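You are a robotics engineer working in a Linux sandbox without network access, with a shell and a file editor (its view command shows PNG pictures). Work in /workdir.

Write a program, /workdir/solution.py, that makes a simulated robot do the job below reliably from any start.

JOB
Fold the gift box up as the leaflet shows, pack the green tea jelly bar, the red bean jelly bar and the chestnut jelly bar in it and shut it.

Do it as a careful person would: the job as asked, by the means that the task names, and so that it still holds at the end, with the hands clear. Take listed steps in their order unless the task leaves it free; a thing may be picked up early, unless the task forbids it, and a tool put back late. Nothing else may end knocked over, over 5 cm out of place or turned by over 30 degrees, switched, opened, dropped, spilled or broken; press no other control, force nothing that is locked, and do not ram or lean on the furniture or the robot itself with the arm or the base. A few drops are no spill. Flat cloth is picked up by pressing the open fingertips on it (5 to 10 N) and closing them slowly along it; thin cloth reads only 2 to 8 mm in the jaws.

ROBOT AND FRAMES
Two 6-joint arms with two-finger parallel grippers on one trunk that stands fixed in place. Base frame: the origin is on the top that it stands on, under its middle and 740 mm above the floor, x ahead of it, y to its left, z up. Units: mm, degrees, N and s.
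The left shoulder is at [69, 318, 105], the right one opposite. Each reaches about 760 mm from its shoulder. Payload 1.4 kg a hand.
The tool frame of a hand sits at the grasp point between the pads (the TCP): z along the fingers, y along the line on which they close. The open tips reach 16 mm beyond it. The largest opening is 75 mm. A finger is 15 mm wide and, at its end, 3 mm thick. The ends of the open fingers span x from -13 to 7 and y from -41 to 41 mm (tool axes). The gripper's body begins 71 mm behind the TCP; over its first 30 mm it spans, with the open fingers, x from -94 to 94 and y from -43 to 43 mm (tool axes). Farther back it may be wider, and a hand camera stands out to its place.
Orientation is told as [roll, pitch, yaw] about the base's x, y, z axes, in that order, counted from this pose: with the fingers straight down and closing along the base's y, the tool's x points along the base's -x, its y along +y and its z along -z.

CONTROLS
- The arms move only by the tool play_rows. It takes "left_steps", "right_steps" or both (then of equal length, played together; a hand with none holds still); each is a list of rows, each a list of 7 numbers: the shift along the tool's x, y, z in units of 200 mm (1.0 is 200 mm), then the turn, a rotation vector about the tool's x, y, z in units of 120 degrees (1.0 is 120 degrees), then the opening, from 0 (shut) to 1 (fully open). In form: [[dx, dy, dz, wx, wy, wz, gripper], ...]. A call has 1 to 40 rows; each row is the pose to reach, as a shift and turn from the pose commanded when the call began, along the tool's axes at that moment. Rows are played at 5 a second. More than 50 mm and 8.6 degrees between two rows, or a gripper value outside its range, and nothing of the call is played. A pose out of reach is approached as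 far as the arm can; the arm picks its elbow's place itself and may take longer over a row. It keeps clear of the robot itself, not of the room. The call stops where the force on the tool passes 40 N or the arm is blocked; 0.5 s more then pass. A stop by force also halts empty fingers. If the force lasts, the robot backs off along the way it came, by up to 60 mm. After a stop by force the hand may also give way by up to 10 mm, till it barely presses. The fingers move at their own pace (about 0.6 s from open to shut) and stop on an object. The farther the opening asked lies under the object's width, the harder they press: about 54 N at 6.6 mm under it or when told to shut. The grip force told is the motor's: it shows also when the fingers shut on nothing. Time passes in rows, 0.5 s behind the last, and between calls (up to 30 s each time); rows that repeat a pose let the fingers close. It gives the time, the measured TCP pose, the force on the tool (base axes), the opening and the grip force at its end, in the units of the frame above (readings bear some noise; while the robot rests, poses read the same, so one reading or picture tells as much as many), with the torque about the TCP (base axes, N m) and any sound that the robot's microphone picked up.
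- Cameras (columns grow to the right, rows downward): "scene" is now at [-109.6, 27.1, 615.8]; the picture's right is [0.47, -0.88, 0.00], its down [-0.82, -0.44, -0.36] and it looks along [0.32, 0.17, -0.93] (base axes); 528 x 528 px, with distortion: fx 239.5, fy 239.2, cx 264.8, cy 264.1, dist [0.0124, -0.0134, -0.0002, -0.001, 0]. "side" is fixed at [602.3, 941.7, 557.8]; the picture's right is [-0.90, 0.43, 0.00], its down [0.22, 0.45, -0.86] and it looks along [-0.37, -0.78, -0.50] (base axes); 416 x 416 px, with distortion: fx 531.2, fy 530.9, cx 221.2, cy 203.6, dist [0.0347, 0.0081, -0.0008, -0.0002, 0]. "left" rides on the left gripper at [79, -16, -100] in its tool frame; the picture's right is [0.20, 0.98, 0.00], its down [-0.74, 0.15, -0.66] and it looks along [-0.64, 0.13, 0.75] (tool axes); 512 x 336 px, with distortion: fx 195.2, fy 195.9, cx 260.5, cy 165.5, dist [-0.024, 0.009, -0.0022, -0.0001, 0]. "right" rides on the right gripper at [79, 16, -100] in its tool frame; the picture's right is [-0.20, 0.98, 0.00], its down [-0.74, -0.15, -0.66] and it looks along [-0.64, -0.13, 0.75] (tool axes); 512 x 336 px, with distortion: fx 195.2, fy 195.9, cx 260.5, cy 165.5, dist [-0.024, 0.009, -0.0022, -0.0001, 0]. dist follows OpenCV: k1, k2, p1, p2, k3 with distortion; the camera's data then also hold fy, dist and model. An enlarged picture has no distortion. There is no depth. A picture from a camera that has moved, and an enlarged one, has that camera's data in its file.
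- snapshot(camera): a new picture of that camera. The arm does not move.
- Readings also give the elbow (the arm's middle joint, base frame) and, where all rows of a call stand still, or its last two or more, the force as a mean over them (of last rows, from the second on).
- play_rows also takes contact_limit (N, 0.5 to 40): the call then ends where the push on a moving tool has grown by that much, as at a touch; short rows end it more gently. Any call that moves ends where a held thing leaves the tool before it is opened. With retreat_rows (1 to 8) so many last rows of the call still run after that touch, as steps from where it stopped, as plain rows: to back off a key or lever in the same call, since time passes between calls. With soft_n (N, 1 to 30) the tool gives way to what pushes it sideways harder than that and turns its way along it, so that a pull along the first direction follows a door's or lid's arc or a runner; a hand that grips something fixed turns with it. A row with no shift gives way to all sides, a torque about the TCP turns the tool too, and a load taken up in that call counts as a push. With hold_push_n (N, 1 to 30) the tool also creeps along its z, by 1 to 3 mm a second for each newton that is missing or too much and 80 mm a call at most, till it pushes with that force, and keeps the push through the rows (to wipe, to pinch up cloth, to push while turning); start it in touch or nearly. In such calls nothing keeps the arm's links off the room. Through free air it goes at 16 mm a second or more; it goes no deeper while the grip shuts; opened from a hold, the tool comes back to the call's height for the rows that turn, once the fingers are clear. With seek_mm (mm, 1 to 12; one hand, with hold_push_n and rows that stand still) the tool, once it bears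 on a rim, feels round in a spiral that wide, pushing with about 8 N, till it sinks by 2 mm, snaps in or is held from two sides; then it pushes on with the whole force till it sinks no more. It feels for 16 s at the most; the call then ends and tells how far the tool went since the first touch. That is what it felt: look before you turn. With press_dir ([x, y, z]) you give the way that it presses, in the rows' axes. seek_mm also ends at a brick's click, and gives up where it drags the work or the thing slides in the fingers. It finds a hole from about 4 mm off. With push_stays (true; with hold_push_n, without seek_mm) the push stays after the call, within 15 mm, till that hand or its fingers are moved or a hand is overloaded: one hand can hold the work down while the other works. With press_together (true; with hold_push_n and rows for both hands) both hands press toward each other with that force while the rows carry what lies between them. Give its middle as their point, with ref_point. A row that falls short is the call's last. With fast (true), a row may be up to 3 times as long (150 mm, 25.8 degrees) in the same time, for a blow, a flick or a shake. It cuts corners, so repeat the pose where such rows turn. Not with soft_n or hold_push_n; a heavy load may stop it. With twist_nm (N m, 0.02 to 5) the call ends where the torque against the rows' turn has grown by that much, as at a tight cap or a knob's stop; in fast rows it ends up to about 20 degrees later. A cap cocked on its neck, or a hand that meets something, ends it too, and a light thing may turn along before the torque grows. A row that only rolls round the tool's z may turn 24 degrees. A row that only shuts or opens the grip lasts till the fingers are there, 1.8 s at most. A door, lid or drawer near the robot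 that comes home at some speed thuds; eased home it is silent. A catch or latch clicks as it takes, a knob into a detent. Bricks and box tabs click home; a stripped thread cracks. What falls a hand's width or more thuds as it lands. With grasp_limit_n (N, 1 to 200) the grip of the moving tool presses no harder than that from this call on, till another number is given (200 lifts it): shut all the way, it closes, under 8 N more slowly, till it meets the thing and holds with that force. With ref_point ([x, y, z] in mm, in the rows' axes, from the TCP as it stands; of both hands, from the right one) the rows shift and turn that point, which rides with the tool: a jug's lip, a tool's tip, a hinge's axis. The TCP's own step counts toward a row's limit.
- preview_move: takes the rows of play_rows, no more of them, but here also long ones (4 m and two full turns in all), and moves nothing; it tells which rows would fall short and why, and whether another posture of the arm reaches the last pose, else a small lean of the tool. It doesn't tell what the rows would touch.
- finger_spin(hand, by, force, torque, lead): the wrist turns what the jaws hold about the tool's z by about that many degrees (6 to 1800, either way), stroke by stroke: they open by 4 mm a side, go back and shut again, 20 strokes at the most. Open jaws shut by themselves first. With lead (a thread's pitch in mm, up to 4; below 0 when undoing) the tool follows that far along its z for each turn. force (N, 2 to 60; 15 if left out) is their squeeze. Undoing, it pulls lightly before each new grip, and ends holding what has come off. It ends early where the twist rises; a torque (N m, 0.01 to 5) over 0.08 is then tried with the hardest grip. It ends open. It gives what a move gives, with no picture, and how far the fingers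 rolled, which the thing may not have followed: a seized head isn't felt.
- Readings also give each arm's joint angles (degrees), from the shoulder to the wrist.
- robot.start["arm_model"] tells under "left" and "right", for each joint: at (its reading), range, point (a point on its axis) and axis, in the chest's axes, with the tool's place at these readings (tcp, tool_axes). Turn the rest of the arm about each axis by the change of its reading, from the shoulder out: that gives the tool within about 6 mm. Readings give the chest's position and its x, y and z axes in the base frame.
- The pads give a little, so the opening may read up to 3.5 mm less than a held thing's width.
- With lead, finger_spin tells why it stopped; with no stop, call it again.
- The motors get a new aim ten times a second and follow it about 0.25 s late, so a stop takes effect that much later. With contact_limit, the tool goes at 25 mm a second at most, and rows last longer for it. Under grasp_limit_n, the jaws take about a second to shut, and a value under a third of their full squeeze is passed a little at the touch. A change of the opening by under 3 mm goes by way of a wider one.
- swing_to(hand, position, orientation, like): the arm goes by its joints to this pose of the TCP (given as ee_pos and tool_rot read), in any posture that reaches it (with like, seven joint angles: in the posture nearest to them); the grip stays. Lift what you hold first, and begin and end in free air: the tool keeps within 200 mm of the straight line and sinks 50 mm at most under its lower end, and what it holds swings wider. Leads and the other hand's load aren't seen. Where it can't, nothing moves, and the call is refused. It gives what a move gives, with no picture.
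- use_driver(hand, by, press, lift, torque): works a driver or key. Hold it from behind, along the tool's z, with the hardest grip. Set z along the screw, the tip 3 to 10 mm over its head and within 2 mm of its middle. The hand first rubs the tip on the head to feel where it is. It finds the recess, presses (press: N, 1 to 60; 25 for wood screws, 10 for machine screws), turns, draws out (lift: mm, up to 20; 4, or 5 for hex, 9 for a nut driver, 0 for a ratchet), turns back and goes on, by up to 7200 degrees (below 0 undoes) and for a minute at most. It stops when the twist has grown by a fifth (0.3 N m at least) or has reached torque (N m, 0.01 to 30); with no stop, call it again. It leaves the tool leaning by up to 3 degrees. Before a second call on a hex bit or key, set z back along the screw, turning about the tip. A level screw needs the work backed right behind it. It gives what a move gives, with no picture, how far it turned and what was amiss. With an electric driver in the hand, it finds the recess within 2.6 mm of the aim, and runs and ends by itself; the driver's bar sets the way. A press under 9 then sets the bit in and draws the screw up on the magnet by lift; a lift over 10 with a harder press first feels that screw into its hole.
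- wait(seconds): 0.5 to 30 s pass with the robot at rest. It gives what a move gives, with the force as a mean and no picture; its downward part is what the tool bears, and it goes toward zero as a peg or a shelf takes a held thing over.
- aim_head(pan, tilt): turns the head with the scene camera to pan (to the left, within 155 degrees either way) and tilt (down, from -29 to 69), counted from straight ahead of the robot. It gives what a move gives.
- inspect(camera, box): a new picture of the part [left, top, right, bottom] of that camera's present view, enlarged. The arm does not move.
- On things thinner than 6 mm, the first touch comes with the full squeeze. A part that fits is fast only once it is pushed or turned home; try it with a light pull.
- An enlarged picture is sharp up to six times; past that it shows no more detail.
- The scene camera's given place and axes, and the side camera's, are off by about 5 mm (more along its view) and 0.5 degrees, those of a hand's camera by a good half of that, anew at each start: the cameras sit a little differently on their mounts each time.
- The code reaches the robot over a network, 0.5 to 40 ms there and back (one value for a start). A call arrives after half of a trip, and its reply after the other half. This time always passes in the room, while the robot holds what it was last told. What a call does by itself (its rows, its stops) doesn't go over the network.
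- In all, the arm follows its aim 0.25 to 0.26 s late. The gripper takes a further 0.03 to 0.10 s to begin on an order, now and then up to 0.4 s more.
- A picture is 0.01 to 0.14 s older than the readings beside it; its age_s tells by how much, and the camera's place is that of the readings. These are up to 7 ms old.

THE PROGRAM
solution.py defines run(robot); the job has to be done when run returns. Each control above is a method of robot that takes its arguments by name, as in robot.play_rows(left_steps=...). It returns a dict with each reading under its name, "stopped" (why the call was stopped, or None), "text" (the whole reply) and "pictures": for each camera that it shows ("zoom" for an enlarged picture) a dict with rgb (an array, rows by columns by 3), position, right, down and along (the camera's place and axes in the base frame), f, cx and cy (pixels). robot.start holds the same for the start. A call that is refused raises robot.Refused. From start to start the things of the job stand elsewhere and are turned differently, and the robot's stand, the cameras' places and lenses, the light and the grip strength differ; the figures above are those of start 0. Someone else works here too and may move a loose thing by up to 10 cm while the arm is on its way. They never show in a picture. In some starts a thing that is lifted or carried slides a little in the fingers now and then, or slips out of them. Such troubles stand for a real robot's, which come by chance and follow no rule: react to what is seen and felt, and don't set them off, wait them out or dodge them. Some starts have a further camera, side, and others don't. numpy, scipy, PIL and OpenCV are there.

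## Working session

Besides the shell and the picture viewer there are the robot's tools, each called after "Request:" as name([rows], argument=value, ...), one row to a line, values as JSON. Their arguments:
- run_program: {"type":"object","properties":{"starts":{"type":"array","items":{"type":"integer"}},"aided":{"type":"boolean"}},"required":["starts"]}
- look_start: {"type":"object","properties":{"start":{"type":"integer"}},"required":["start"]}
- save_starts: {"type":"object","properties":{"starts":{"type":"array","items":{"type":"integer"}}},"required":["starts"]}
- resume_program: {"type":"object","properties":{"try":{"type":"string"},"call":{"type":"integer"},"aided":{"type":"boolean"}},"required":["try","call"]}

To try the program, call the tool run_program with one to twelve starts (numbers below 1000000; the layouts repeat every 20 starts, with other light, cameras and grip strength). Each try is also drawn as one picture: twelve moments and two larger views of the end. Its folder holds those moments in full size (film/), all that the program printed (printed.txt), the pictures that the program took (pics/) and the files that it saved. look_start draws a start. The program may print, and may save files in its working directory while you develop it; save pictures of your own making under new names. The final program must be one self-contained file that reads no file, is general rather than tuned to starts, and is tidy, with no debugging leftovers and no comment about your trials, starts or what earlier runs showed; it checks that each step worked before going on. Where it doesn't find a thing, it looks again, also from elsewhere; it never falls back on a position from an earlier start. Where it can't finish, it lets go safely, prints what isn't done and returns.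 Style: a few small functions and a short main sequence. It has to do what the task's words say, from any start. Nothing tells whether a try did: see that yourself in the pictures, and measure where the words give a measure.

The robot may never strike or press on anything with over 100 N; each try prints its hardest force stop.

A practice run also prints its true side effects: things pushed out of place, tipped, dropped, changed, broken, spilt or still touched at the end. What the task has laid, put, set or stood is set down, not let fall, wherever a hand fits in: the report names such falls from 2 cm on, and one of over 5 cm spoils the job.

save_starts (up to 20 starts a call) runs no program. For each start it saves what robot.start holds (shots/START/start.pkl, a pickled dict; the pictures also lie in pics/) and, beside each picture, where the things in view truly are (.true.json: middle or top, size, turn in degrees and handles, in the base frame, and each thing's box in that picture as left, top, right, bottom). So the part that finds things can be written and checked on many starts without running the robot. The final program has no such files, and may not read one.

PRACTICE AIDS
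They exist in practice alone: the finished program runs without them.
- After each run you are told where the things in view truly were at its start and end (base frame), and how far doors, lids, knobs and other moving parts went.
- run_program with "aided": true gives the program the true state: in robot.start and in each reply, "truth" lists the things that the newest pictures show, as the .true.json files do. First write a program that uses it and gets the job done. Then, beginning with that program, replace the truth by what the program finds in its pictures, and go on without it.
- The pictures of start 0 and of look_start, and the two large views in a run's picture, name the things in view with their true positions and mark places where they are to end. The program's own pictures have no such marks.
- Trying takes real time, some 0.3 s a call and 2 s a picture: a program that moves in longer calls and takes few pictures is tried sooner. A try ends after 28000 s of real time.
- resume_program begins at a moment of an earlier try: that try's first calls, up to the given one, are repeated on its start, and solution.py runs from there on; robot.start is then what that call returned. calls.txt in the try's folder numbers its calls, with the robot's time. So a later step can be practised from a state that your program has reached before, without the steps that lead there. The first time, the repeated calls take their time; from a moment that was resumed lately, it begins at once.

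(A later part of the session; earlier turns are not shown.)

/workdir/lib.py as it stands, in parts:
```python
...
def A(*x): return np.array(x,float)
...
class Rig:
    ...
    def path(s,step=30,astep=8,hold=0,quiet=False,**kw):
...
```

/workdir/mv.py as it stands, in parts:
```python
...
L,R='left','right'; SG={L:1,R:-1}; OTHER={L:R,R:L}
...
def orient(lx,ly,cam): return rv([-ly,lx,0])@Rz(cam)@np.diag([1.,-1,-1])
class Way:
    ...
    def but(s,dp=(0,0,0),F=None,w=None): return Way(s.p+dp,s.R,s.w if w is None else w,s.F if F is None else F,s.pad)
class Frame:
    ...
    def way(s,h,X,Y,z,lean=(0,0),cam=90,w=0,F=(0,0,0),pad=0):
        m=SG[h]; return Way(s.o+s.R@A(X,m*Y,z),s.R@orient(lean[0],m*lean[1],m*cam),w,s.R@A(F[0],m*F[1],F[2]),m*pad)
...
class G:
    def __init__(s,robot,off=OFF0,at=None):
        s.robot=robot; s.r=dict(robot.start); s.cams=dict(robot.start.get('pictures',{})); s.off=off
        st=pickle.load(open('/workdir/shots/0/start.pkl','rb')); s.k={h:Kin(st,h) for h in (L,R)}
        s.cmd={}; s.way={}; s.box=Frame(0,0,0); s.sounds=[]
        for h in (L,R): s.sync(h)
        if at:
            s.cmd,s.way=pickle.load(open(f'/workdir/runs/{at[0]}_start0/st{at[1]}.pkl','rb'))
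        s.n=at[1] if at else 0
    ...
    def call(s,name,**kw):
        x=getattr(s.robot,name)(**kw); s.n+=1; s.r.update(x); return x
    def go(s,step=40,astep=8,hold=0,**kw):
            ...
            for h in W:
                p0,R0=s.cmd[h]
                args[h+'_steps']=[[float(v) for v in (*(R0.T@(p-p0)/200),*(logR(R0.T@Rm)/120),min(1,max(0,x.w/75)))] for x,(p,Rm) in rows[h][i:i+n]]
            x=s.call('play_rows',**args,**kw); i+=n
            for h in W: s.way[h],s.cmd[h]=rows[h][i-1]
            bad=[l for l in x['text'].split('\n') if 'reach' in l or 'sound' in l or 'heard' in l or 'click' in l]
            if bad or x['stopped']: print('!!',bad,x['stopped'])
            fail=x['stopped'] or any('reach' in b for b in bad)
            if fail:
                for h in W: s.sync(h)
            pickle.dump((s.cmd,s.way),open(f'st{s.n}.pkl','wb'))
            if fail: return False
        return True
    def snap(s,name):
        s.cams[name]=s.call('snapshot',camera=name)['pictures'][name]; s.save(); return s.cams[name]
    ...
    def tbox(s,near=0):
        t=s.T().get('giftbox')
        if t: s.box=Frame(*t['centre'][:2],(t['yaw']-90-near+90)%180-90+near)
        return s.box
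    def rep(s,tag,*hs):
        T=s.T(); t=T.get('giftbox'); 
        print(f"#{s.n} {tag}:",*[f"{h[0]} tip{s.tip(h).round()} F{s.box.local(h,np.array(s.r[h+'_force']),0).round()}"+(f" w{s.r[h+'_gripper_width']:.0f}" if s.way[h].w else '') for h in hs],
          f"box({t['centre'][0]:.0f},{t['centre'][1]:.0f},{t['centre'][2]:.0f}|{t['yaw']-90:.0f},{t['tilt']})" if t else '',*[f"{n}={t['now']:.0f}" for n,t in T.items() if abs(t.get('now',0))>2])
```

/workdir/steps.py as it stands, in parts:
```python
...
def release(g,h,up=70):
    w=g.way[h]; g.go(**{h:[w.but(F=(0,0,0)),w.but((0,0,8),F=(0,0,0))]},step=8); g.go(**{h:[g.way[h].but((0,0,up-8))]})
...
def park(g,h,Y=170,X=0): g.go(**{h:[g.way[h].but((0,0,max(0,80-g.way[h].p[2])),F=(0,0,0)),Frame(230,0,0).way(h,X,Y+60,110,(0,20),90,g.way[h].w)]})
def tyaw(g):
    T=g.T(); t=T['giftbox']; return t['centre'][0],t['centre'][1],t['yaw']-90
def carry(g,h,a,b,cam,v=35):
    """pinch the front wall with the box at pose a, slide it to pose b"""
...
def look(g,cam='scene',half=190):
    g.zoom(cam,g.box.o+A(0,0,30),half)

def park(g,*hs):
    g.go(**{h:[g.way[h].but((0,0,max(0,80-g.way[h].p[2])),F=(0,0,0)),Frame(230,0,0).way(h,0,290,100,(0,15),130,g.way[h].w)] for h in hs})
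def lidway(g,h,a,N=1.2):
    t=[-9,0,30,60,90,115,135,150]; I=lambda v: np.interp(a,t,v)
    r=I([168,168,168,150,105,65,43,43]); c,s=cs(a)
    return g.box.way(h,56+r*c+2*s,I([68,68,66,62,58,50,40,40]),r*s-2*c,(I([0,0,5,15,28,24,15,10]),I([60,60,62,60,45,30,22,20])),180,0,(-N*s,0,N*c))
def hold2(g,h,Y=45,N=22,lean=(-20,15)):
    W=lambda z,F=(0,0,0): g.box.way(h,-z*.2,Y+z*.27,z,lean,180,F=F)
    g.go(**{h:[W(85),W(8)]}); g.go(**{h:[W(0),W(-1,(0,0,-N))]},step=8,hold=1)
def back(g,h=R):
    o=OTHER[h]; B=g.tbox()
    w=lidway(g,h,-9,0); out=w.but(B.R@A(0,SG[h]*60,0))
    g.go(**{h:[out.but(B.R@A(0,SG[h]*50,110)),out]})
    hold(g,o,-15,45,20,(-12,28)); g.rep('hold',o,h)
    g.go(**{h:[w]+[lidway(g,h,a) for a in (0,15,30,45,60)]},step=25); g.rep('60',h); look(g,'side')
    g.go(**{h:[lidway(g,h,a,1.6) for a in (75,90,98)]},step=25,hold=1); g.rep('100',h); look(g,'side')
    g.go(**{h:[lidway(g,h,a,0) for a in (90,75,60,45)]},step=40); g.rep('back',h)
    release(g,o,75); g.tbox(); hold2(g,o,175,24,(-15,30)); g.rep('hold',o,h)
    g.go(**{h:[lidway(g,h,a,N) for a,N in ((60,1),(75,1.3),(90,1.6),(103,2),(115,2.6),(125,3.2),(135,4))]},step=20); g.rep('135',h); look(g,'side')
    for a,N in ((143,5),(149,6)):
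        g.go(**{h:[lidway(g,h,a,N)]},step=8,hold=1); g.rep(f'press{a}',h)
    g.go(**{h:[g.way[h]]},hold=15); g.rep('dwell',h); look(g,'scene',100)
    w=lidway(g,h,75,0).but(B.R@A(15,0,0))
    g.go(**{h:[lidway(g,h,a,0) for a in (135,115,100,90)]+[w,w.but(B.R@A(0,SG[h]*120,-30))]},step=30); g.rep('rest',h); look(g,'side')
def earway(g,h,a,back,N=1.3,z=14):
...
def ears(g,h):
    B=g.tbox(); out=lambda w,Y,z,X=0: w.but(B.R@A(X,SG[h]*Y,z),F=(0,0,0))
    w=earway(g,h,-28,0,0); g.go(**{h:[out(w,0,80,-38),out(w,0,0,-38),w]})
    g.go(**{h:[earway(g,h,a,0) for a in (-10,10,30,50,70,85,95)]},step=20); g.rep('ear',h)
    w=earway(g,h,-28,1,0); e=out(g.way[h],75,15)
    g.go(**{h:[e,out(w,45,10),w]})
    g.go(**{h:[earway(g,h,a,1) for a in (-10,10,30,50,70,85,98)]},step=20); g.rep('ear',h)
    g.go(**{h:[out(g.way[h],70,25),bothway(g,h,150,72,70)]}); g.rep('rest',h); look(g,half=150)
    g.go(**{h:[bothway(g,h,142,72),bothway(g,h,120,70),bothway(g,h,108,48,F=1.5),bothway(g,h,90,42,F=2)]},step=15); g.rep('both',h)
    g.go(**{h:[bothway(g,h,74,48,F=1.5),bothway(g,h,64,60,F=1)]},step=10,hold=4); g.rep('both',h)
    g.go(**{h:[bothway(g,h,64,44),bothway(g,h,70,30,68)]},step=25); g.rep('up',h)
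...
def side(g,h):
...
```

View /workdir/tmp/a.png

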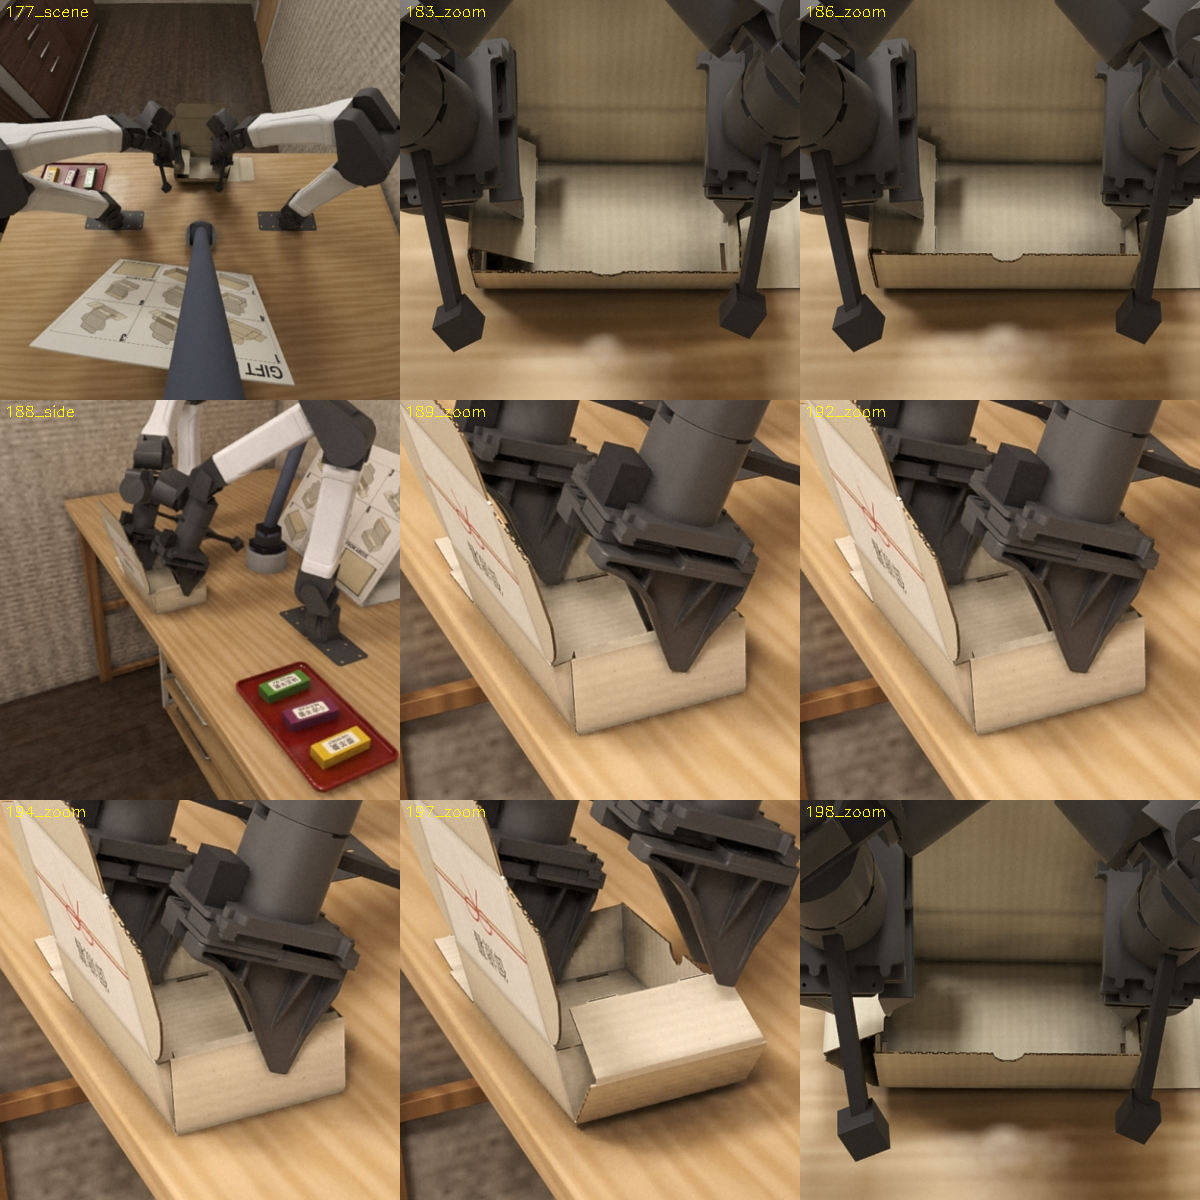

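```bash
cd /workdir; ls runs/030_start0 | head -50 | tr '\n' ' '; cat runs/030_start0/printed.txt | cut -c1-200; cat runs/030_start0/calls.txt | cut -c1-150 | sed -n 18,40p; cat runs/034_start0/printed.txt | cut -c1-200
```

```text
calls.txt film film.png pics printed.txt solution.py st14.pkl st15.pkl st16.pkl st17.pkl st18.pkl st19.pkl st20.pkl st21.pkl st22.pkl st23.pkl st24.pkl st25.pkl st26.pkl st27.pkl st28.pkl st29.pkl st30.pkl st31.pkl st32.pkl st33.pkl st34.pkl st35.pkl st36.pkl #15 table: r tip[116.  22.  -7.] F[ 1. -1.  4.] box(206,22,1|-8,0)
#16 edge: r tip[103.  21.  -6.] F[13. -0.  3.] box(206,22,1|-8,0)
#17 lift: r tip[100.  20.  10.] F[13.  1.  1.] box(206,22,1|-8,0) front=18
#18 lift: r tip[97. 20. 18.] F[13.  0.  2.] box(206,22,1|-8,0) front=27
#19 set: r tip[116.  22.  -4.] F[-1.  1. -0.] box(206,21,1|-8,0) front=8
#20 face: r tip[29. 22. 28.] F[ 3. -2.  2.] l tip[-35.   8.  -5.] F[-4.  0. 28.] box(206,21,1|-8,0) front=135
#23 press135: r tip[27. 21. 27.] F[ 4. -1.  2.] box(206,21,1|-8,0) front=138
#24 press142: r tip[25. 21. 25.] F[ 5. -1.  3.] box(206,21,1|-8,0) front=141 Rfrontear=-7 Lfrontear=-7
#25 press148: r tip[23. 21. 22.] F[ 5. -1.  5.] box(206,21,1|-8,0) front=145 Rfrontear=-16 Lfrontear=-16
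#26 press153: r tip[21. 21. 21.] F[4. 0. 6.] box(206,21,1|-8,0) front=148 Rfrontear=-23 Lfrontear=-23
!! ['right hand out of reach, approached as far as the arm can: row 1 (row 1: the arm would meet the other arm; short by 7.0 mm and 1.0 degrees)'] None
#27 press157: r tip[20. 21. 19.] F[ 5. -0.  8.] box(206,21,1|-8,0) front=151 Rfrontear=-28 Lfrontear=-28
!! ['right hand out of reach, approached as far as the arm can: row 1 (row 1: the arm would meet the other arm; short by 12.0 mm and 2.0 degrees)'] None
#28 press160: r tip[20. 21. 19.] F[4. 0. 8.] box(206,21,1|-8,0) front=151 Rfrontear=-31 Lfrontear=-31
!! ['right hand out of reach, approached as far as the arm can: row 1 (row 1: the arm would meet the other arm; short by 13.0 mm and 3.0 degrees)'] None
#29 press162: r tip[20. 21. 19.] F[ 5. -0.  7.] box(206,21,1|-8,0) front=151 Rfrontear=-32 Lfrontear=-32
!! ['right hand out of reach, approached as far as the arm can: row 1 (row 1: the arm would meet the other arm; short by 13.0 mm and 3.0 degrees)'] None
#30 press164: r tip[20. 21. 19.] F[4. 0. 6.] box(206,21,1|-8,0) front=151 Rfrontear=-33 Lfrontear=-33
!! ['right hand out of reach, approached as far as the arm can: row 1 (row 1: the arm would meet the other arm; short by 10.0 mm and 2.0 degrees)'] None
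#32 rest: r tip[20. 21. 19.] F[ 5. -0.  6.] box(206,21,1|-8,0) front=151 Rfrontear=-33 Lfrontear=-33
#36 rest: box(195,21,1|-6,0) front=155 Rfrontear=-39 Lfrontear=-39
18 27.1 s play_rows
19 29.0 s play_rows
20 33.4 s play_rows
21 33.4 s snapshot
22 33.4 s inspect
23 34.5 s play_rows
24 35.4 s play_rows
25 36.3 s play_rows
26 37.3 s play_rows
27 38.0 s play_rows
28 38.7 s play_rows
29 39.4 s play_rows
30 40.1 s play_rows
31 40.2 s inspect
32 40.9 s play_rows
33 43.2 s play_rows
34 43.9 s play_rows
35 45.7 s play_rows
36 45.7 s inspect
#56 hold: l tip[-23.  51.  -5.] F[-1. -0. 21.] r tip[222. 129. -25.] F[ 0.  1. -0.] box(240,-1,1|-183,0) front=82 Rfrontear=-8
#57 60: r tip[134.  63. 129.] F[ 4. -0.  1.] box(242,0,1|-182,0) front=82 Rfrontear=-8 lid=10 back=59
#60 100: r tip[44. 55. 92.] F[1. 0. 1.] box(242,0,1|-182,0) lid=8 front=82 Rfrontear=-8 back=98
#62 back: r tip[168.  64. 111.] F[-1. -1.  1.] box(242,0,1|-182,0) front=82 Rfrontear=-8 back=52
#66 hold: l tip[ -9. 178.  -5.] F[ 1. -1. 22.] r tip[164.  71. 111.] F[-0. -1.  0.] box(242,0,1|-181,0) Rfrontear=-8 back=52
#67 135: r tip[ 9. 47. 34.] F[2. 0. 3.] box(242,0,1|-181,0) back=141 lid=6 Rfrontear=-8
#69 press143: r tip[ 6. 47. 30.] F[1. 0. 3.] box(242,0,1|-181,0) back=145 lid=9 Lbackear=-7 Rbackear=-7 Rfrontear=-8 front=82
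#70 press149: r tip[ 4. 47. 26.] F[0. 1. 6.] box(242,0,1|-181,0) back=148 lid=12 Lbackear=-12 Rbackear=-12 Rfrontear=-8 front=82
#71 dwell: r tip[ 3. 48. 25.] F[ 0. -1.  5.] box(242,0,1|-181,0) back=150 lid=9 Lbackear=-21 Rbackear=-21 Rfrontear=-8 front=82
IK! right [ 340.6 -182.2   92.6] [ -2.3  33.9  85.9  89.3  39.4 -12.5] 0
IK! right [ 340.6 -182.2   92.6] [ -2.3  33.9  85.9  89.3  39.4 -12.5] 0
#73 rest: r tip[103. 178.  92.] F[-1. -1. -0.] box(242,0,1|-182,0) Rfrontear=-8 Rbackear=-6 Lbackear=-6
#76 ear: r tip[ 33. 107.  26.] F[1. 1. 1.] box(255,4,10|-177,5) Lbackear=69 Lfrontear=-8 Router=4 Rfrontear=-10 Rbackear=-6 Llidwing=63
#77 ear: r tip[37. 53. 19.] F[-1.  0. -0.] box(255,4,1|-177,0) Lbackear=37 back=81 Rfrontear=-9 Lfrontear=-8 front=82 Rbackear=-6
#79 rest: r tip[10. 68. 63.] F[ 0. -1. -0.] box(255,4,1|-177,0) Lfrontear=-8 Llidwing=51 Rfrontear=-9 Lbackear=37 Rbackear=-6 front=82
!! ["right hand out of reach, approached as far as the arm can: row 3 (row 3: the arm would meet the robot's body; short by 13.0 mm and 0.0 degrees)"] None
!! ["right hand out of reach, approached as far as the arm can: row 1 (row 1: the arm would meet the robot's body; short by 8.0 mm and 7.0 degrees)"] None
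!! ["right hand out of reach, approached as far as the arm can: row 1 (row 1: the arm would meet the robot's body; short by 10.0 mm and 7.0 degrees)"] None
#82 ear: r tip[ -6. 162.  81.] F[-0. -0.  1.] box(255,4,1|-177,0) Rfrontear=-9 Lfrontear=-8 Rbackear=-6 Lbackear=37 Llidwing=51
#83 ear: r tip[-40.  59.  14.] F[ 1.  1. -0.] box(255,4,1|-177,0) Lfrontear=-8 front=81 Rfrontear=-9 Rbackear=-6 Lbackear=37
#85 rest: r tip[-19.  69.  61.] F[-1.  0. -1.] box(255,4,1|-177,0) Lfrontear=-8 Rfrontear=-9 front=81 Rbackear=-6 Llidwing=51 Lbackear=37
#94 ear: l tip[ 16. 104.  16.] F[-0.  1. -0.] box(255,2,1|-177,0) Rbackear=79 Lbackear=37 Lfrontear=-8 Rfrontear=-9
#95 ear: l tip[35. 55. 18.] F[-1.  1.  0.] box(255,2,1|-177,0) Rbackear=152 Lbackear=37 Lfrontear=-8 back=78 front=81
#97 rest: l tip[ 8. 68. 64.] F[ 0.  1. -1.] box(255,2,1|-177,0) Rbackear=79 Lbackear=37 Lfrontear=-8 Rfrontear=-9 front=81
!! ["left hand out of reach, approached as far as the arm can: row 1 (row 1: the arm would meet the robot's body; short by 7.0 mm and 6.0 degrees)"] None
!! ["left hand out of reach, approached as far as the arm can: row 1 (row 1: the arm would meet the robot's body; short by 11.0 mm and 7.0 degrees)"] None
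#100 ear: l tip[-11. 174.  82.] F[-0. -0.  0.] box(255,2,1|-177,0) Lbackear=37 Lfrontear=-8 Rfrontear=-9 Rbackear=79
#101 ear: l tip[-40.  58.  14.] F[-0.  1. -0.] box(255,2,1|-177,0) Rfrontear=-9 Lbackear=37 front=81 Lfrontear=-8 Rbackear=79 back=76
#103 rest: l tip[-17.  68.  63.] F[ 0. -0. -0.] box(255,2,1|-177,0) Lbackear=37 Lfrontear=-8 Rbackear=79 Rfrontear=-9 front=81
#106 end: box(255,3,1|-177,0) Lbackear=37 Lfrontear=-8 Llidwing=51 Rfrontear=-9 Rbackear=79
```

```bash
cd /workdir; cat > solution.py <<'E'
import sys; sys.path.insert(0,'/workdir')
from steps import *
def run(robot):
    g=G(robot,at=('030',24)); g.snap('scene'); B=g.tbox(); h=R
    w=g.way[h]; g.rep('start',h)
    W=lambda X,z: Way(B.o+B.R@A(X,-22,z),w.R)
    def cyc(t):
        if t: g.call('wait',seconds=t)
        g.rep(f'held {t}',h)
        g.go(**{h:[W(36,34),W(58,42),W(80,42)]},step=15); g.rep('rest',h)
        g.call('wait',seconds=3); g.rep('rest3',h)
        g.go(**{h:[W(58,42),W(36,34),w]},step=15,hold=1)
    for t in (0,0,0,10,30,30): cyc(t)
E
```

```text
(no output)
```

Request:
resume_program(try="030", call=24, aided=true)

```text
refused: try: one of 028_start0, 029_start0, 030_start0, 031_start0, 032_start0, 033_start0, 034_start0, 035_start0, 036_start0, 037_start0, 038_start0, 039_start0
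```

Request:
resume_program(try="030_start0", call=24, aided=true)

```text
start 0: the program ran to its end; ended at 153 s after 22 calls; force stops 0; side effects: gift is still touched; gift front is still touched; picture: runs/040_start0/film.png
truly, at the start (base frame, mm): gift box middle [205.0, 98.0, 1.0], turned 85.0 degrees; green tea jelly bar middle [217.0, 413.0, 13.0], turned 3.0 degrees; gift box inside top [201.0, 98.0, 2.0], turned 85.0 degrees; red bean jelly bar middle [217.0, 485.0, 13.0], turned -4.0 degrees; chestnut jelly bar middle [217.0, 557.0, 13.0], turned 2.0 degrees; sweets tray middle [217.0, 485.0, 6.0], turned 0.0 degrees; gift box left front ear middle [275.0, -26.0, 1.0], turned to -0.0 degrees (shut 90.0, open 0.0); gift box left inner wall middle [190.0, -80.0, 1.0], turned to 0.0 degrees (shut 90.0, open 0.0); gift box left wall top middle [192.0, -52.0, 1.0], turned to 0.0 degrees (shut 90.0, open 0.0); gift box left outer wall middle [195.0, -24.0, 1.0], turned to -0.0 degrees (shut 90.0, open 0.0); gift box right inner wall middle [221.0, 275.0, 1.0], turned to 0.0 degrees (shut 90.0, open 0.0); gift box right wall top middle [218.0, 248.0, 1.0], turned to 0.0 degrees (shut 90.0, open 0.0); gift box left back ear middle [115.0, -13.0, 1.0], turned to 0.0 degrees (shut 90.0, open 0.0); gift box front wall middle [287.0, 91.0, 1.0], turned to 0.0 degrees (shut 90.0, open 0.0); gift box right outer wall middle [216.0, 219.0, 1.0], turned to 0.0 degrees (shut 90.0, open 0.0); gift box right back ear middle [135.0, 222.0, 1.0], turned to 0.0 degrees (shut 90.0, open 0.0)
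truly, at the end (base frame, mm): gift box middle [206.0, 21.0, 1.0], turned 82.0 degrees; green tea jelly bar middle [217.0, 413.0, 13.0], turned 3.0 degrees; gift box inside top [202.0, 22.0, 2.0], turned 82.0 degrees; red bean jelly bar middle [217.0, 485.0, 13.0], turned -4.0 degrees; chestnut jelly bar middle [217.0, 557.0, 13.0], turned 2.0 degrees; gift box front wall middle [241.0, 16.0, 17.0], turned to 142.9 degrees (shut 90.0, open 0.0); gift box back wall middle [125.0, 33.0, 1.0], turned to 0.1 degrees (shut 90.0, open 0.0); gift box left front ear middle [227.0, -101.0, 18.0], turned to -8.0 degrees (shut 90.0, open 0.0); gift box left outer wall middle [188.0, -99.0, 1.0], turned to 0.0 degrees (shut 90.0, open 0.0); gift box right outer wall middle [224.0, 142.0, 1.0], turned to 0.0 degrees (shut 90.0, open 0.0); gift box right back ear middle [144.0, 150.0, 1.0], turned to 0.2 degrees (shut 90.0, open 0.0); gift box right front ear middle [262.0, 132.0, 18.0], turned to -8.0 degrees (shut 90.0, open 0.0); gift box left wall top middle [184.0, -127.0, 1.0], turned to -0.0 degrees (shut 90.0, open 0.0); gift box lid middle [45.0, 45.0, 1.0], turned to -0.1 degrees (shut 90.0, open 0.0); gift box left back ear middle [109.0, -83.0, 1.0], turned to 0.0 degrees (shut 90.0, open 0.0); gift box right wall top middle [228.0, 170.0, 1.0], turned to -0.0 degrees (shut 90.0, open 0.0)
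truly, parts that move: gift box left front ear turns from 90 (shut) to 0 (open) degrees: -0 at the start, -12.3 to -0 on the way, -8 at the end; gift box left inner wall turns from 90 (shut) to 0 (open) degrees: 0 at the start, 0 to 0 on the way, -0 at the end; gift box left wall top turns from 90 (shut) to 0 (open) degrees: 0 at the start, 0 to 0 on the way, -0 at the end; gift box left outer wall turns from 90 (shut) to 0 (open) degrees: -0 at the start, -0 to -0 on the way, 0 at the end; gift box right inner wall turns from 90 (shut) to 0 (open) degrees: 0 at the start, 0 to 0 on the way, 0 at the end; gift box right wall top turns from 90 (shut) to 0 (open) degrees: 0 at the start, 0 to 0 on the way, -0 at the end; gift box left back ear turns from 90 (shut) to 0 (open) degrees: 0 at the start, 0 to 0 on the way, 0 at the end; gift box front wall turns from 90 (shut) to 0 (open) degrees: 0 at the start, 0 to 143.6 on the way, 142.9 at the end
#25 start: r tip[24. 20. 25.] F[ 4. -1.  3.] box(206,21,1|-8,0) front=141 Rfrontear=-7 Lfrontear=-7
#25 held 0: r tip[24. 20. 25.] F[ 4. -1.  3.] box(206,21,1|-8,0) front=141 Rfrontear=-7 Lfrontear=-7
#26 rest: r tip[80. 22. 42.] F[ 1.  0. -0.] box(206,21,1|-8,0) front=76
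#27 rest3: r tip[80. 22. 42.] F[-0.  0. -1.] box(206,21,1|-8,0) front=76
#28 held 0: r tip[25. 20. 24.] F[5. 0. 3.] box(206,21,1|-8,0) front=142 Rfrontear=-7 Lfrontear=-7
#29 rest: r tip[80. 23. 42.] F[-2.  2. -1.] box(206,21,1|-8,0) front=79
#30 rest3: r tip[80. 23. 43.] F[-1. -0.  0.] box(206,21,1|-8,0) front=79
#31 held 0: r tip[26. 21. 24.] F[ 6. -1.  3.] box(206,21,1|-8,0) front=141 Rfrontear=-7 Lfrontear=-7
#32 rest: r tip[79. 22. 43.] F[-0.  0.  0.] box(206,21,1|-8,0) front=80
#33 rest3: r tip[79. 22. 43.] F[-1.  1.  0.] box(206,21,1|-8,0) front=80
#35 held 10: r tip[25. 21. 24.] F[5. 1. 2.] box(206,21,1|-8,0) front=142 Rfrontear=-10 Lfrontear=-10
#36 rest: r tip[80. 23. 43.] F[-1.  0.  0.] box(206,21,1|-8,0) front=85
#37 rest3: r tip[80. 22. 43.] F[-1.  0.  0.] box(206,21,1|-8,0) front=85
#39 held 30: r tip[24. 22. 24.] F[4. 0. 2.] box(206,21,1|-8,0) front=144 Rfrontear=-12 Lfrontear=-12
#40 rest: r tip[80. 22. 42.] F[-0.  1. -1.] box(206,21,1|-8,0) front=86
#41 rest3: r tip[79. 22. 42.] F[-1.  1.  0.] box(206,21,1|-8,0) front=86
#43 held 30: r tip[24. 21. 24.] F[ 5. -0.  3.] box(206,21,1|-8,0) front=144 Rfrontear=-12 Lfrontear=-12
#44 rest: r tip[79. 22. 43.] F[-0.  1.  0.] box(206,21,1|-8,0) front=86
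#45 rest3: r tip[79. 22. 43.] F[-1.  0.  0.] box(206,21,1|-8,0) front=86
```

```bash
cd /workdir; for r in 030 031 032 034 035 036 037 038; do echo "== $r"; tail -n +4 runs/${r}_start0/solution.py; done; cat runs/038_start0/printed.txt | cut -c1-220; cat chk.py
```

```text
== 030
    g=G(robot,at=('026',12)); g.call('inspect',camera='scene',box=[200,120,300,220]); front(g)
== 031
    g=G(robot,at=('030',26)); g.call('inspect',camera='scene',box=[200,120,300,220]); B=g.tbox(); g.rep('s',R,L)
    w=g.way[R]
    g.go(right=[w.but((8,0,8),F=(0,0,0)),w.but((30,0,20),F=(0,0,0)),w.but((60,0,25),F=(0,0,0))],step=12); g.rep('rest',R)
    release(g,L,40); park(g,R); 
    g.call('aim_head',pan=0,tilt=69); g.snap('scene'); look(g)
    a=tyaw(g); print(a)
    carry(g,L,a,(235,0,112),90); look(g); a=tyaw(g); print(a); a=(a[0],a[1],(a[2]-112+90)%180-90+112)
    F=Frame(*a)
    g.go(left=[Way(g.way[L].p,F.R@orient(0,0,c),36) for c in (30,-30,-90)])
    carry(g,L,a,(240,0,180),-90); g.tbox(); park(g,L); look(g); look(g,'side'); g.rep('end')
== 032
    g=G(robot,at=('031',49)); g.snap('scene'); g.tbox(); look(g); park(g,L,R); g.rep('s',L,R); back(g)
== 034
    g=G(robot,at=('032',52)); g.snap('scene'); g.tbox(); back(g)
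    ears(g,R); release(g,L); look(g); g.tbox(); g.go(left=[g.way[L].but((0,60,0))]); hold2(g,R,150,24,(-15,30)); ears(g,L); release(g,R); g.rep('end'); look(g); look(g,'side')
== 035
    g=G(robot); g.off={h:np.zeros(6) for h in (L,R)}; B=Frame(240,0,0); rng=np.random.default_rng(0)
    g.go(**{h:[g.way[h].but((0,0,20),w=0),B.way(h,30,200,110,(0,20),130)] for h in (L,R)})
    def prev(W):
        args={}
        for h,w in W.items():
            p0,R0=g.cmd[h]; p=w.p-w.R@w.t
            args[h+'_steps']=[[float(v) for v in (*(R0.T@(p-p0)/200),*(logR(R0.T@w.R)/120),0)]]
        try: return robot.preview_move(**args)['text']
        except robot.Refused as e: return 'REF '+str(e)
    out=[]; U=rng.uniform
    def ok(h,w):
        q,e=g.k[h].ik(w.p-w.R@w.t,w.R,A(-30*SG[h],20,110,50,60,0)); return e<1 and g.k[h].margin(q).min()>3
    while len(out)<260:
        w=B.way(R,U(-100,30),U(80,220),U(5,100),(U(-35,10),U(10,60)),U(60,210))
        if ok(R,w): out.append(({R:w},prev({R:w})))
    print(out[0][1]); print(out[1][1])
    while len(out)<560:
        W={h:B.way(h,U(-60,110),U(10,110),U(5,90),(U(-30,20),U(0,35)),U(70,190)) for h in (L,R)}
        if all(ok(h,w) for h,w in W.items()): out.append((W,prev(W)))
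    pickle.dump(out,open('prev.pkl','wb'))
== 036
    g=G(robot,at=('034',73)); g.snap('scene'); B=g.tbox(); release(g,L,85); look(g); g.rep('s')
    a=(*B.o[:2],B.yaw+180); carry(g,L,a,(272,0,180),-90,-35); look(g); g.tbox()
    hold2(g,L,150,24,(-15,30))
    ears(g,R); release(g,L); look(g); g.tbox(); g.go(left=[g.way[L].but((0,60,0))]); hold2(g,R,160,24,(-15,30)); ears(g,L); release(g,R); g.rep('end'); look(g); look(g,'side')
== 037
    g=G(robot,at=('036',102)); g.snap('scene'); B=g.tbox(); look(g); g.rep('s',R)
    ears(g,L); release(g,R,85); look(g); g.tbox(); hold2(g,R); g.rep('hold',R); side(g,L)
== 038
    g=G(robot,at=('037',109)); g.snap('scene'); B=g.tbox(); look(g); h=L
    g.go(**{h:[bothway(g,h,142,72),bothway(g,h,120,70),bothway(g,h,108,48,F=1.5),bothway(g,h,90,42,F=2)]},step=15); g.rep('both',h)
    g.go(**{h:[bothway(g,h,74,48,F=1.5),bothway(g,h,64,60,F=1)]},step=10,hold=4); g.rep('both',h)
    g.go(**{h:[bothway(g,h,64,44),bothway(g,h,70,30,68)]},step=25); g.rep('up',h)
    square(g,h)
    release(g,R,85); look(g); g.tbox(); hold2(g,R); g.rep('hold',R); side(g,L)
#112 both: l tip[-1. 83. 19.] F[-2.  3. -1.] w42 box(268,-2,1|-180,0) Rbackear=114 Rfrontear=119 Lfrontear=77 Lbackear=79
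#113 both: l tip[-1. 61. 18.] F[-0.  1.  0.] w60 box(268,-2,1|-180,0) Rbackear=144 Rfrontear=146 Lfrontear=77 Lbackear=79 front=78 back=76
#114 up: l tip[-3. 70. 66.] F[ 0.  0. -1.] w30 box(268,-2,1|-180,0) Rfrontear=77 Rbackear=75 Lfrontear=77 Lbackear=79 front=69
#116 square: l tip[ -1. 106.  40.] F[2. 2. 7.] w34 box(268,-2,1|-180,0) Rbackear=64 Rfrontear=67 Lfrontear=77 Lbackear=79
#120 rest: l tip[ -2. 170.  90.] F[2. 0. 0.] box(268,-2,1|-180,0) Lfrontear=77 Lbackear=79 Rfrontear=67 Rbackear=64
#125 hold: r tip[-6. 50. -5.] F[ 0. -1. 20.] box(269,0,1|-180,0) Lfrontear=77 Lbackear=79 front=82 back=79 Rfrontear=67 Rbackear=64
#127 table: l tip[ -3. 214.  -5.] F[0. 0. 6.] box(269,0,1|-180,0) Lfrontear=77 Lbackear=79 front=82 back=79 Rbackear=64 Rfrontear=67
#128 edge: l tip[ -2. 203.  -5.] F[-0.  8.  6.] box(269,0,1|-180,0) Lfrontear=77 Lbackear=79 front=82 back=79 Rbackear=64 Rfrontear=67
#129 lift: l tip[ -1. 183.  39.] F[-1.  3.  1.] box(269,0,1|-180,0) Rinner=24 Lfrontear=77 Rwalltop=29 Lbackear=79 front=82 back=79 Rbackear=64 Rfrontear=67
#130 lift: l tip[ -0. 168.  55.] F[-0.  2.  0.] box(269,0,1|-180,0) Rinner=24 Lfrontear=77 Rwalltop=39 Lbackear=79 front=82 back=79 Router=9 Rbackear=64 Rfrontear=67
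#131 set: l tip[ -3. 214.  -1.] F[-0. -1. -0.] box(269,0,1|-180,0) Rinner=8 Lfrontear=77 Lbackear=79 front=82 Rwalltop=16 back=79 Rbackear=64
#132 raise: l tip[ -2. 138.  81.] F[1. 1. 0.] box(269,0,1|-180,0) Rinner=18 Rwalltop=32 Lfrontear=77 Lbackear=79 front=76 back=74 Router=41 Rfrontear=71 Rbackear=70
#134 raise: l tip[-11.  78.  93.] F[0. 0. 1.] box(269,0,1|-180,0) Rinner=17 Rwalltop=31 Lfrontear=77 Lbackear=79 front=74 Rfrontear=86 Router=79 back=74 Rbackear=86
#136 roll90: l tip[-16.  62.  50.] F[-1.  1.  2.] w42 box(269,0,1|-180,0) Rwalltop=44 Rinner=59 Rfrontear=90 Router=88 Lfrontear=77 Rbackear=90 Lbackear=79 front=74 back=74
#139 roll150: l tip[-13.  71.  34.] F[-3.  5. 10.] w25 box(269,0,1|-180,0) Rwalltop=25 Rinner=111 Rfrontear=89 Router=90 Lfrontear=77 Rbackear=89 Lbackear=79 front=75 back=75
#141 pinch: l tip[-12.  80.  32.] F[-2.  4.  7.] box(269,0,1|-180,0) Rwalltop=33 Rinner=118 Rfrontear=90 Router=90 Rbackear=90 Lfrontear=77 Lbackear=79 front=76 back=76
#144 rest: l tip[-37.  94.  84.] F[ 0. -1. -1.] w30 box(269,0,1|-180,0) Lfrontear=77 Rinner=65 Lbackear=79 Rfrontear=77 front=77 Rwalltop=24 back=77 Router=50 Rbackear=77
"""offline clearance check: gripper cloud against card panels. Work frame: X toward lid, box yaw = frame yaw+180"""
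from mv import *
import boxm, grip, cv2
st=pickle.load(open('/workdir/shots/0/start.pkl','rb')); K={h:Kin(st,h) for h in (L,R)}
def polydist(P,poly):
    poly=np.array(poly,float); a=poly; b=np.roll(poly,-1,0); d=b-a
    t=np.clip(((P[:,None]-a)*d).sum(-1)/(d*d).sum(-1),0,1); D=np.linalg.norm(P[:,None]-a-t[...,None]*d,axis=-1).min(1)
    c=((a[:,1]>P[:,1:2])!=(b[:,1]>P[:,1:2]))&(P[:,:1]<a[:,0]+(P[:,1:2]-a[:,1])*d[:,0]/np.where(d[:,1]==0,1e-9,d[:,1]))
    return np.where(c.sum(1)%2,0,D)
def pts(h,w):
    C={n:(P-w.t)@w.R.T+w.p for n,P in grip.cloud(h,w.w).items()}
    q,e=K[h].ik(w.p-w.R@w.t,w.R,A(-50*SG[h],40,90,60,90,0))
    J=K[h].fk(q,True)[3]
    return C,q,e,J
def check(tag,ways,ang,B,turned=True,lim=8,skip=6):
    Rb=Rz(B.yaw+180*turned); F=boxm.frames(ang); out=[]; CC={}
    for h,w in ways.items():
        C,q,e,J=pts(h,w); CC[h]=C; m=K[h].margin(q)
        out.append(f'{h[0]} q{q.round()}'+(' IKFAIL' if e>1 or m.min()<3 else ''))
        for n,P in C.items():
            P=P[np.linalg.norm(P-w.p,axis=1)>skip+8]
            T=P[P[:,0]<335]
            if len(T) and T[:,2].min()<3: out.append(f'{n}-table {T[:,2].min():.0f}')
            Q=(P-B.o)@Rb
            for pn,(Rp,t) in F.items():
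                X=(Q-t)@Rp; near=np.abs(X[:,2]-1)<lim+1
                if near.any():
                    d=np.hypot(polydist(X[near,:2],boxm.PAN[pn][3]),X[near,2]-1)-1
                    if d.min()<lim: out.append(f'{n}-{pn} {d.min():.0f}')
    if len(ways)==2:
        from scipy.spatial import cKDTree
        a=np.vstack(list(CC[L].values())); b=np.vstack(list(CC[R].values())); out.append(f'hands {cKDTree(a).query(b)[0].min():.0f}')
    print(tag,*out,sep=' | ')
def clear(h,w,ang,B,skip=()):
    Rb=Rz(B.yaw+180); F=boxm.frames(ang); C=grip_cache(h,round(w.w))
    P=(C-w.t)@w.R.T+w.p; P=P[np.linalg.norm(P-w.p,axis=1)>16]; best=(99,'')
    T=P[P[:,0]<335]
    if len(T): best=min(best,(T[:,2].min(),'table'))
    Q=(P-B.o)@Rb
    for pn,(Rp,t) in F.items():
        if pn in skip: continue
        X=(Q-t)@Rp; near=np.abs(X[:,2]-1)<best[0]+1
        if near.any(): best=min(best,((np.hypot(polydist(X[near,:2],boxm.PAN[pn][3]),X[near,2]-1)-1).min(),pn))
    return best
import functools
@functools.cache
def grip_cache(h,w): return np.vstack(list(grip.cloud(h,w).values()))[::2]
def margin(h,w):
    q,e=K[h].ik(w.p-w.R@w.t,w.R,A(-50*SG[h],40,90,60,90,0)); return -9 if e>1 else K[h].margin(q).min()
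def table(tag,h,f,ang,B,skip,lxs=(-40,-30,-20,-10,0,10),lys=(0,15,30,45,55)):
    print(tag,'lx:',lxs)
    for ly in lys:
        row=[]
        for lx in lxs:
            w=f((lx,ly)); d,n=clear(h,w,ang,B,skip); row.append(f"{d:3.0f}{n[:5]:5s}"+('!' if margin(h,w)<4 else ' '))
        print('  ly',f'{ly:2d}',*row)
def dp(cost,As,grid,maxd):
    """widest path through orientation grid; cost(a,o)->clearance"""
    import itertools
    O=np.array(list(itertools.product(*grid)),float); C=np.array([[cost(a,o) for o in O] for a in As])
    D=np.abs(O[:,None]-O); ok=(D<=maxd).all(-1); pen=D.sum(-1)*.02
    S=np.exp(-C/5)*20; V=S[0]; back=[]
    for c in S[1:]:
        M=np.where(ok,V[None]+pen,1e9); back.append(M.argmin(1)); V=M.min(1)+c
    i=V.argmin(); path=[i]
    for b in back[::-1]: i=b[i]; path.append(i)
    for a,i,c in zip(As,path[::-1],C): print(a,O[i],round(c[i],1),'best here',O[c.argmax()],round(c.max(),1))
def selfm(h,w):
    c=w.p+w.R@(A(88,-16*SG[h],-112)-w.t); q,e=K[h].ik(w.p-w.R@w.t,w.R,A(-30*SG[h],20,110,50,60,0))
    return -9 if e>1 else min((np.linalg.norm(c[:2]-(60,300*SG[h]))-92)*.7,2*K[h].margin(q).min(),2*(170-q[2]))
```

```bash
cd /workdir; python3 - <<'E'
s=open('mv.py').read()
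s=s.replace("            if fail: return False\n","            if fail:\n                if s.strict: s.rep('STOP',L,R); raise SystemError('stop')\n                return False\n")
s=s.replace("s.sounds=[]","s.sounds=[]; s.strict=True")
open('mv.py','w').write(s)
s=open('steps.py').read()
s=s.replace("g.go(**{h:[g.way[h]]},hold=15); g.rep('dwell',h); look(g,'scene',100)","g.call('wait',seconds=14); g.rep('dwell',h)")
s=s.replace("step=10,hold=4); g.rep('both',h)","step=10,hold=1); g.call('wait',seconds=10); g.rep('both',h)")
s=s.replace("; g.rep('60',h); look(g,'side')","; g.rep('60',h)").replace("g.rep('100',h); look(g,'side')","g.rep('100',h)").replace("g.rep('135',h); look(g,'side')","g.rep('135',h)")
s=s.replace("w=lidway(g,h,75,0).but(B.R@A(15,0,0))\n    g.go(**{h:[lidway(g,h,a,0) for a in (135,115,100,90)]+[w,w.but(B.R@A(0,SG[h]*120,-30))]},step=30); g.rep('rest',h); look(g,'side')","w=lidway(g,h,75,0).but(B.R@A(15,0,0))\n    g.go(**{h:[lidway(g,h,a,0) for a in (135,115,100,90)]+[w,w.but(B.R@A(0,SG[h]*120,-45))]},step=30); g.rep('rest',h)")
s=s.replace("; g.rep('rest',h); look(g,half=150)","; g.rep('rest',h)")
s+='''
def restore(g,h):
    B=g.box; W=lambda X,z,F=0: B.way(h,X,72,z,(-8,22),150,0,(F,0,0))
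    g.go(**{h:[W(-85,85),W(-85,40)]}); g.go(**{h:[W(-70,40),W(-57,40,1.5)]},step=10,hold=2); g.rep('front',h)
    w=lidway(g,h,55,0); out=w.but(B.R@A(0,SG[h]*120,-45))
    g.go(**{h:[W(-80,42),W(-80,85),B.way(h,0,200,90,(0,40),170),out,w]}); g.rep('out',h)
    g.go(**{h:[lidway(g,h,a,.6) for a in (65,80,90,94)]},step=20,hold=1); g.rep('back',h)
    g.go(**{h:[lidway(g,h,75,0),lidway(g,h,70,0).but(B.R@A(0,SG[h]*120,-45))]}); g.rep('rest',h)
'''
open('steps.py','w').write(s)
E
cat > solution.py <<'E'
import sys; sys.path.insert(0,'/workdir')
from steps import *
def run(robot):
    g=G(robot,at=('030',26)); g.call('inspect',camera='scene',box=[200,120,300,220]); B=g.tbox()
    g.call('wait',seconds=14); g.rep('s',R,L)
    w=g.way[R]
    g.go(right=[w.but((8,0,8),F=(0,0,0)),w.but((30,0,20),F=(0,0,0)),w.but((60,0,25),F=(0,0,0))],step=12); g.rep('rest',R)
    release(g,L,40); park(g,R); 
    g.call('aim_head',pan=0,tilt=69); g.snap('scene')
    a=tyaw(g)
    carry(g,L,a,(235,0,112),90); look(g); a=tyaw(g); a=(a[0],a[1],(a[2]-112+90)%180-90+112)
    F=Frame(*a)
    g.go(left=[Way(g.way[L].p,F.R@orient(0,0,c),36) for c in (30,-30,-90)])
    carry(g,L,a,(240,0,180),-90); g.tbox(); park(g,L,R); look(g); g.rep('turned'); back(g)
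    release(g,L,85); B=g.tbox()
    a=(*B.o[:2],B.yaw+180); carry(g,L,a,(272,0,180),-90,-35); look(g); g.tbox()
    hold2(g,L,150,24,(-15,30))
    ears(g,R); release(g,L); look(g); g.tbox(); park(g,L); hold2(g,R,160,24,(-15,30)); ears(g,L); release(g,R,85); g.rep('end'); look(g); g.tbox()
    park(g,L); hold2(g,R); g.rep('hold',R); restore(g,L); side(g,L)
E
```

```text
(no output)
```

Request:
resume_program(try="031_start0", call=26, aided=true)

```text
start 0: the program crashed; ended at 110 s after 34 calls; force stops 0; side effects: gift left inner is still touched; gift flap is still touched; picture: runs/041_start0/film.png
truly, at the start (base frame, mm): gift box middle [205.0, 98.0, 1.0], turned 85.0 degrees; green tea jelly bar middle [217.0, 413.0, 13.0], turned 3.0 degrees; gift box inside top [201.0, 98.0, 2.0], turned 85.0 degrees; red bean jelly bar middle [217.0, 485.0, 13.0], turned -4.0 degrees; chestnut jelly bar middle [217.0, 557.0, 13.0], turned 2.0 degrees; sweets tray middle [217.0, 485.0, 6.0], turned 0.0 degrees; gift box left front ear middle [275.0, -26.0, 1.0], turned to -0.0 degrees (shut 90.0, open 0.0); gift box left inner wall middle [190.0, -80.0, 1.0], turned to 0.0 degrees (shut 90.0, open 0.0); gift box left wall top middle [192.0, -52.0, 1.0], turned to 0.0 degrees (shut 90.0, open 0.0); gift box left outer wall middle [195.0, -24.0, 1.0], turned to -0.0 degrees (shut 90.0, open 0.0); gift box right inner wall middle [221.0, 275.0, 1.0], turned to 0.0 degrees (shut 90.0, open 0.0); gift box right wall top middle [218.0, 248.0, 1.0], turned to 0.0 degrees (shut 90.0, open 0.0); gift box left back ear middle [115.0, -13.0, 1.0], turned to 0.0 degrees (shut 90.0, open 0.0); gift box front wall middle [287.0, 91.0, 1.0], turned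 to 0.0 degrees (shut 90.0, open 0.0); gift box right outer wall middle [216.0, 219.0, 1.0], turned to 0.0 degrees (shut 90.0, open 0.0); gift box right back ear middle [135.0, 222.0, 1.0], turned to 0.0 degrees (shut 90.0, open 0.0)
truly, at the end (base frame, mm): gift box middle [244.0, -1.0, 1.0], turned -89.0 degrees; green tea jelly bar middle [217.0, 413.0, 13.0], turned 3.0 degrees; gift box inside top [248.0, -1.0, 2.0], turned -89.0 degrees; red bean jelly bar middle [217.0, 485.0, 13.0], turned -4.0 degrees; chestnut jelly bar middle [217.0, 557.0, 13.0], turned 2.0 degrees; gift box left inner wall middle [242.0, 177.0, 1.0], turned to 0.3 degrees (shut 90.0, open 0.0); gift box left wall top middle [243.0, 150.0, 1.0], turned to -0.2 degrees (shut 90.0, open 0.0); gift box left outer wall middle [243.0, 121.0, 1.0], turned to -0.0 degrees (shut 90.0, open 0.0); gift box right lid wing middle [366.0, -106.0, 89.0], turned to 0.1 degrees (shut 90.0, open 0.0); gift box tuck flap middle [408.0, 1.0, 151.0], turned to -0.6 degrees (shut 90.0, open 0.0); gift box left front ear middle [180.0, 116.0, 25.0], turned to -15.7 degrees (shut 90.0, open 0.0); gift box lid middle [363.0, 1.0, 87.0], turned to 1.9 degrees (shut 90.0, open 0.0); gift box left back ear middle [314.0, 118.0, 21.0], turned to 0.2 degrees (shut 90.0, open 0.0); gift box right back ear middle [316.0, -118.0, 21.0], turned to 0.2 degrees (shut 90.0, open 0.0); gift box back wall middle [316.0, 0.0, 22.0], turned to 52.9 degrees (shut 90.0, open 0.0); gift box left lid wing middle [363.0, 107.0, 89.0], turned to 0.1 degrees (shut 90.0, open 0.0)
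truly, parts that move: gift box left front ear turns from 90 (shut) to 0 (open) degrees: -0 at the start, -32.7 to -0 on the way, -15.7 at the end; gift box left inner wall turns from 90 (shut) to 0 (open) degrees: 0 at the start, 0 to 0.3 on the way, 0.3 at the end; gift box left wall top turns from 90 (shut) to 0 (open) degrees: 0 at the start, -0.2 to 0 on the way, -0.2 at the end; gift box left outer wall turns from 90 (shut) to 0 (open) degrees: -0 at the start, -0 to 0.3 on the way, -0 at the end; gift box right inner wall turns from 90 (shut) to 0 (open) degrees: 0 at the start, 0 to 0 on the way, 0 at the end; gift box right wall top turns from 90 (shut) to 0 (open) degrees: 0 at the start, 0 to 0 on the way, 0 at the end; gift box left back ear turns from 90 (shut) to 0 (open) degrees: 0 at the start, 0 to 0.2 on the way, 0.2 at the end; gift box front wall turns from 90 (shut) to 0 (open) degrees: 0 at the start, 0 to 151 on the way, 90.1 at the end
#28 s: r tip[20. 20. 19.] F[ 4. -0.  6.] l tip[-35.   8.  -5.] F[-5.  0. 29.] box(206,21,1|-8,0) front=151 Rfrontear=-33 Lfrontear=-33
#29 rest: r tip[71. 13. 41.] F[-1.  2.  0.] box(206,21,1|-8,0) front=90 Rfrontear=-16 Lfrontear=-16
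#36 pinch: l tip[56. 33. 24.] F[-1.  0.  0.] box(206,21,1|-8,0) front=90 Lfrontear=-16 Rfrontear=-16
#38 turned: l tip[-30.  18.  25.] F[-1.  2. -1.] box(233,4,1|-249,0) front=90 Lfrontear=-16 Rfrontear=-16
#45 pinch: l tip[-30.  20.  23.] F[ 1. -1.  1.] box(232,5,1|-249,0) front=90 Lfrontear=-16 Rfrontear=-16
#46 turned: l tip[-16. -58.  24.] F[-1.  0.  0.] box(239,-2,1|-181,0) front=89 Lfrontear=-16 Rfrontear=-16
#50 turned: box(243,-2,1|-181,0) Lfrontear=-16 Rfrontear=-16
#53 hold: l tip[-19.  49.  -3.] F[-1. -1. 18.] r tip[222. 129. -25.] F[-1.  0.  0.] box(243,-2,1|-181,0) front=90 Rfrontear=-16
#54 60: r tip[134.  64. 127.] F[ 1.  0. -2.] box(245,-1,1|-179,0) front=90 Rfrontear=-16 lid=10 back=58
#55 100: r tip[44. 55. 92.] F[-0. -1.  0.] box(245,-1,1|-179,0) lid=8 front=90 Rfrontear=-16 back=98
#56 back: r tip[167.  63. 112.] F[-4. -1. -0.] box(245,-1,1|-179,0) front=90 Rfrontear=-16 lid=2 back=53
!! ["left hand out of reach, approached as far as the arm can: row 9 (row 9: the arm would meet the robot's body; short by 3.0 mm and 1.0 degrees)"] None
#60 STOP: l tip[ -5. 180.  -4.] F[ 0. -3. 20.] r tip[163.  69. 112.] F[-1. -0. -0.] box(244,-1,1|-179,0) Rfrontear=-16 back=53
Traceback (most recent call last):
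  File "solution.py", line 14, in run
    carry(g,L,a,(240,0,180),-90); g.tbox(); park(g,L,R); look(g); g.rep('turned'); back(g)
                                                                                   ~~~~^^^
  File "/workdir/steps.py", line 65, in back
    release(g,o,75); g.tbox(); hold2(g,o,175,24,(-15,30)); g.rep('hold',o,h)
                               ~~~~~^^^^^^^^^^^^^^^^^^^^^
  File "/workdir/steps.py", line 56, in hold2
    g.go(**{h:[W(85),W(8)]}); g.go(**{h:[W(0),W(-1,(0,0,-N))]},step=8,hold=1)
                              ~~~~^^^^^^^^^^^^^^^^^^^^^^^^^^^^^^^^^^^^^^^^^^^
  File "/workdir/mv.py", line 74, in go
    if s.strict: s.rep('STOP',L,R); raise SystemError('stop')
                                    ^^^^^^^^^^^^^^^^^^^^^^^^^
SystemError: stop
```

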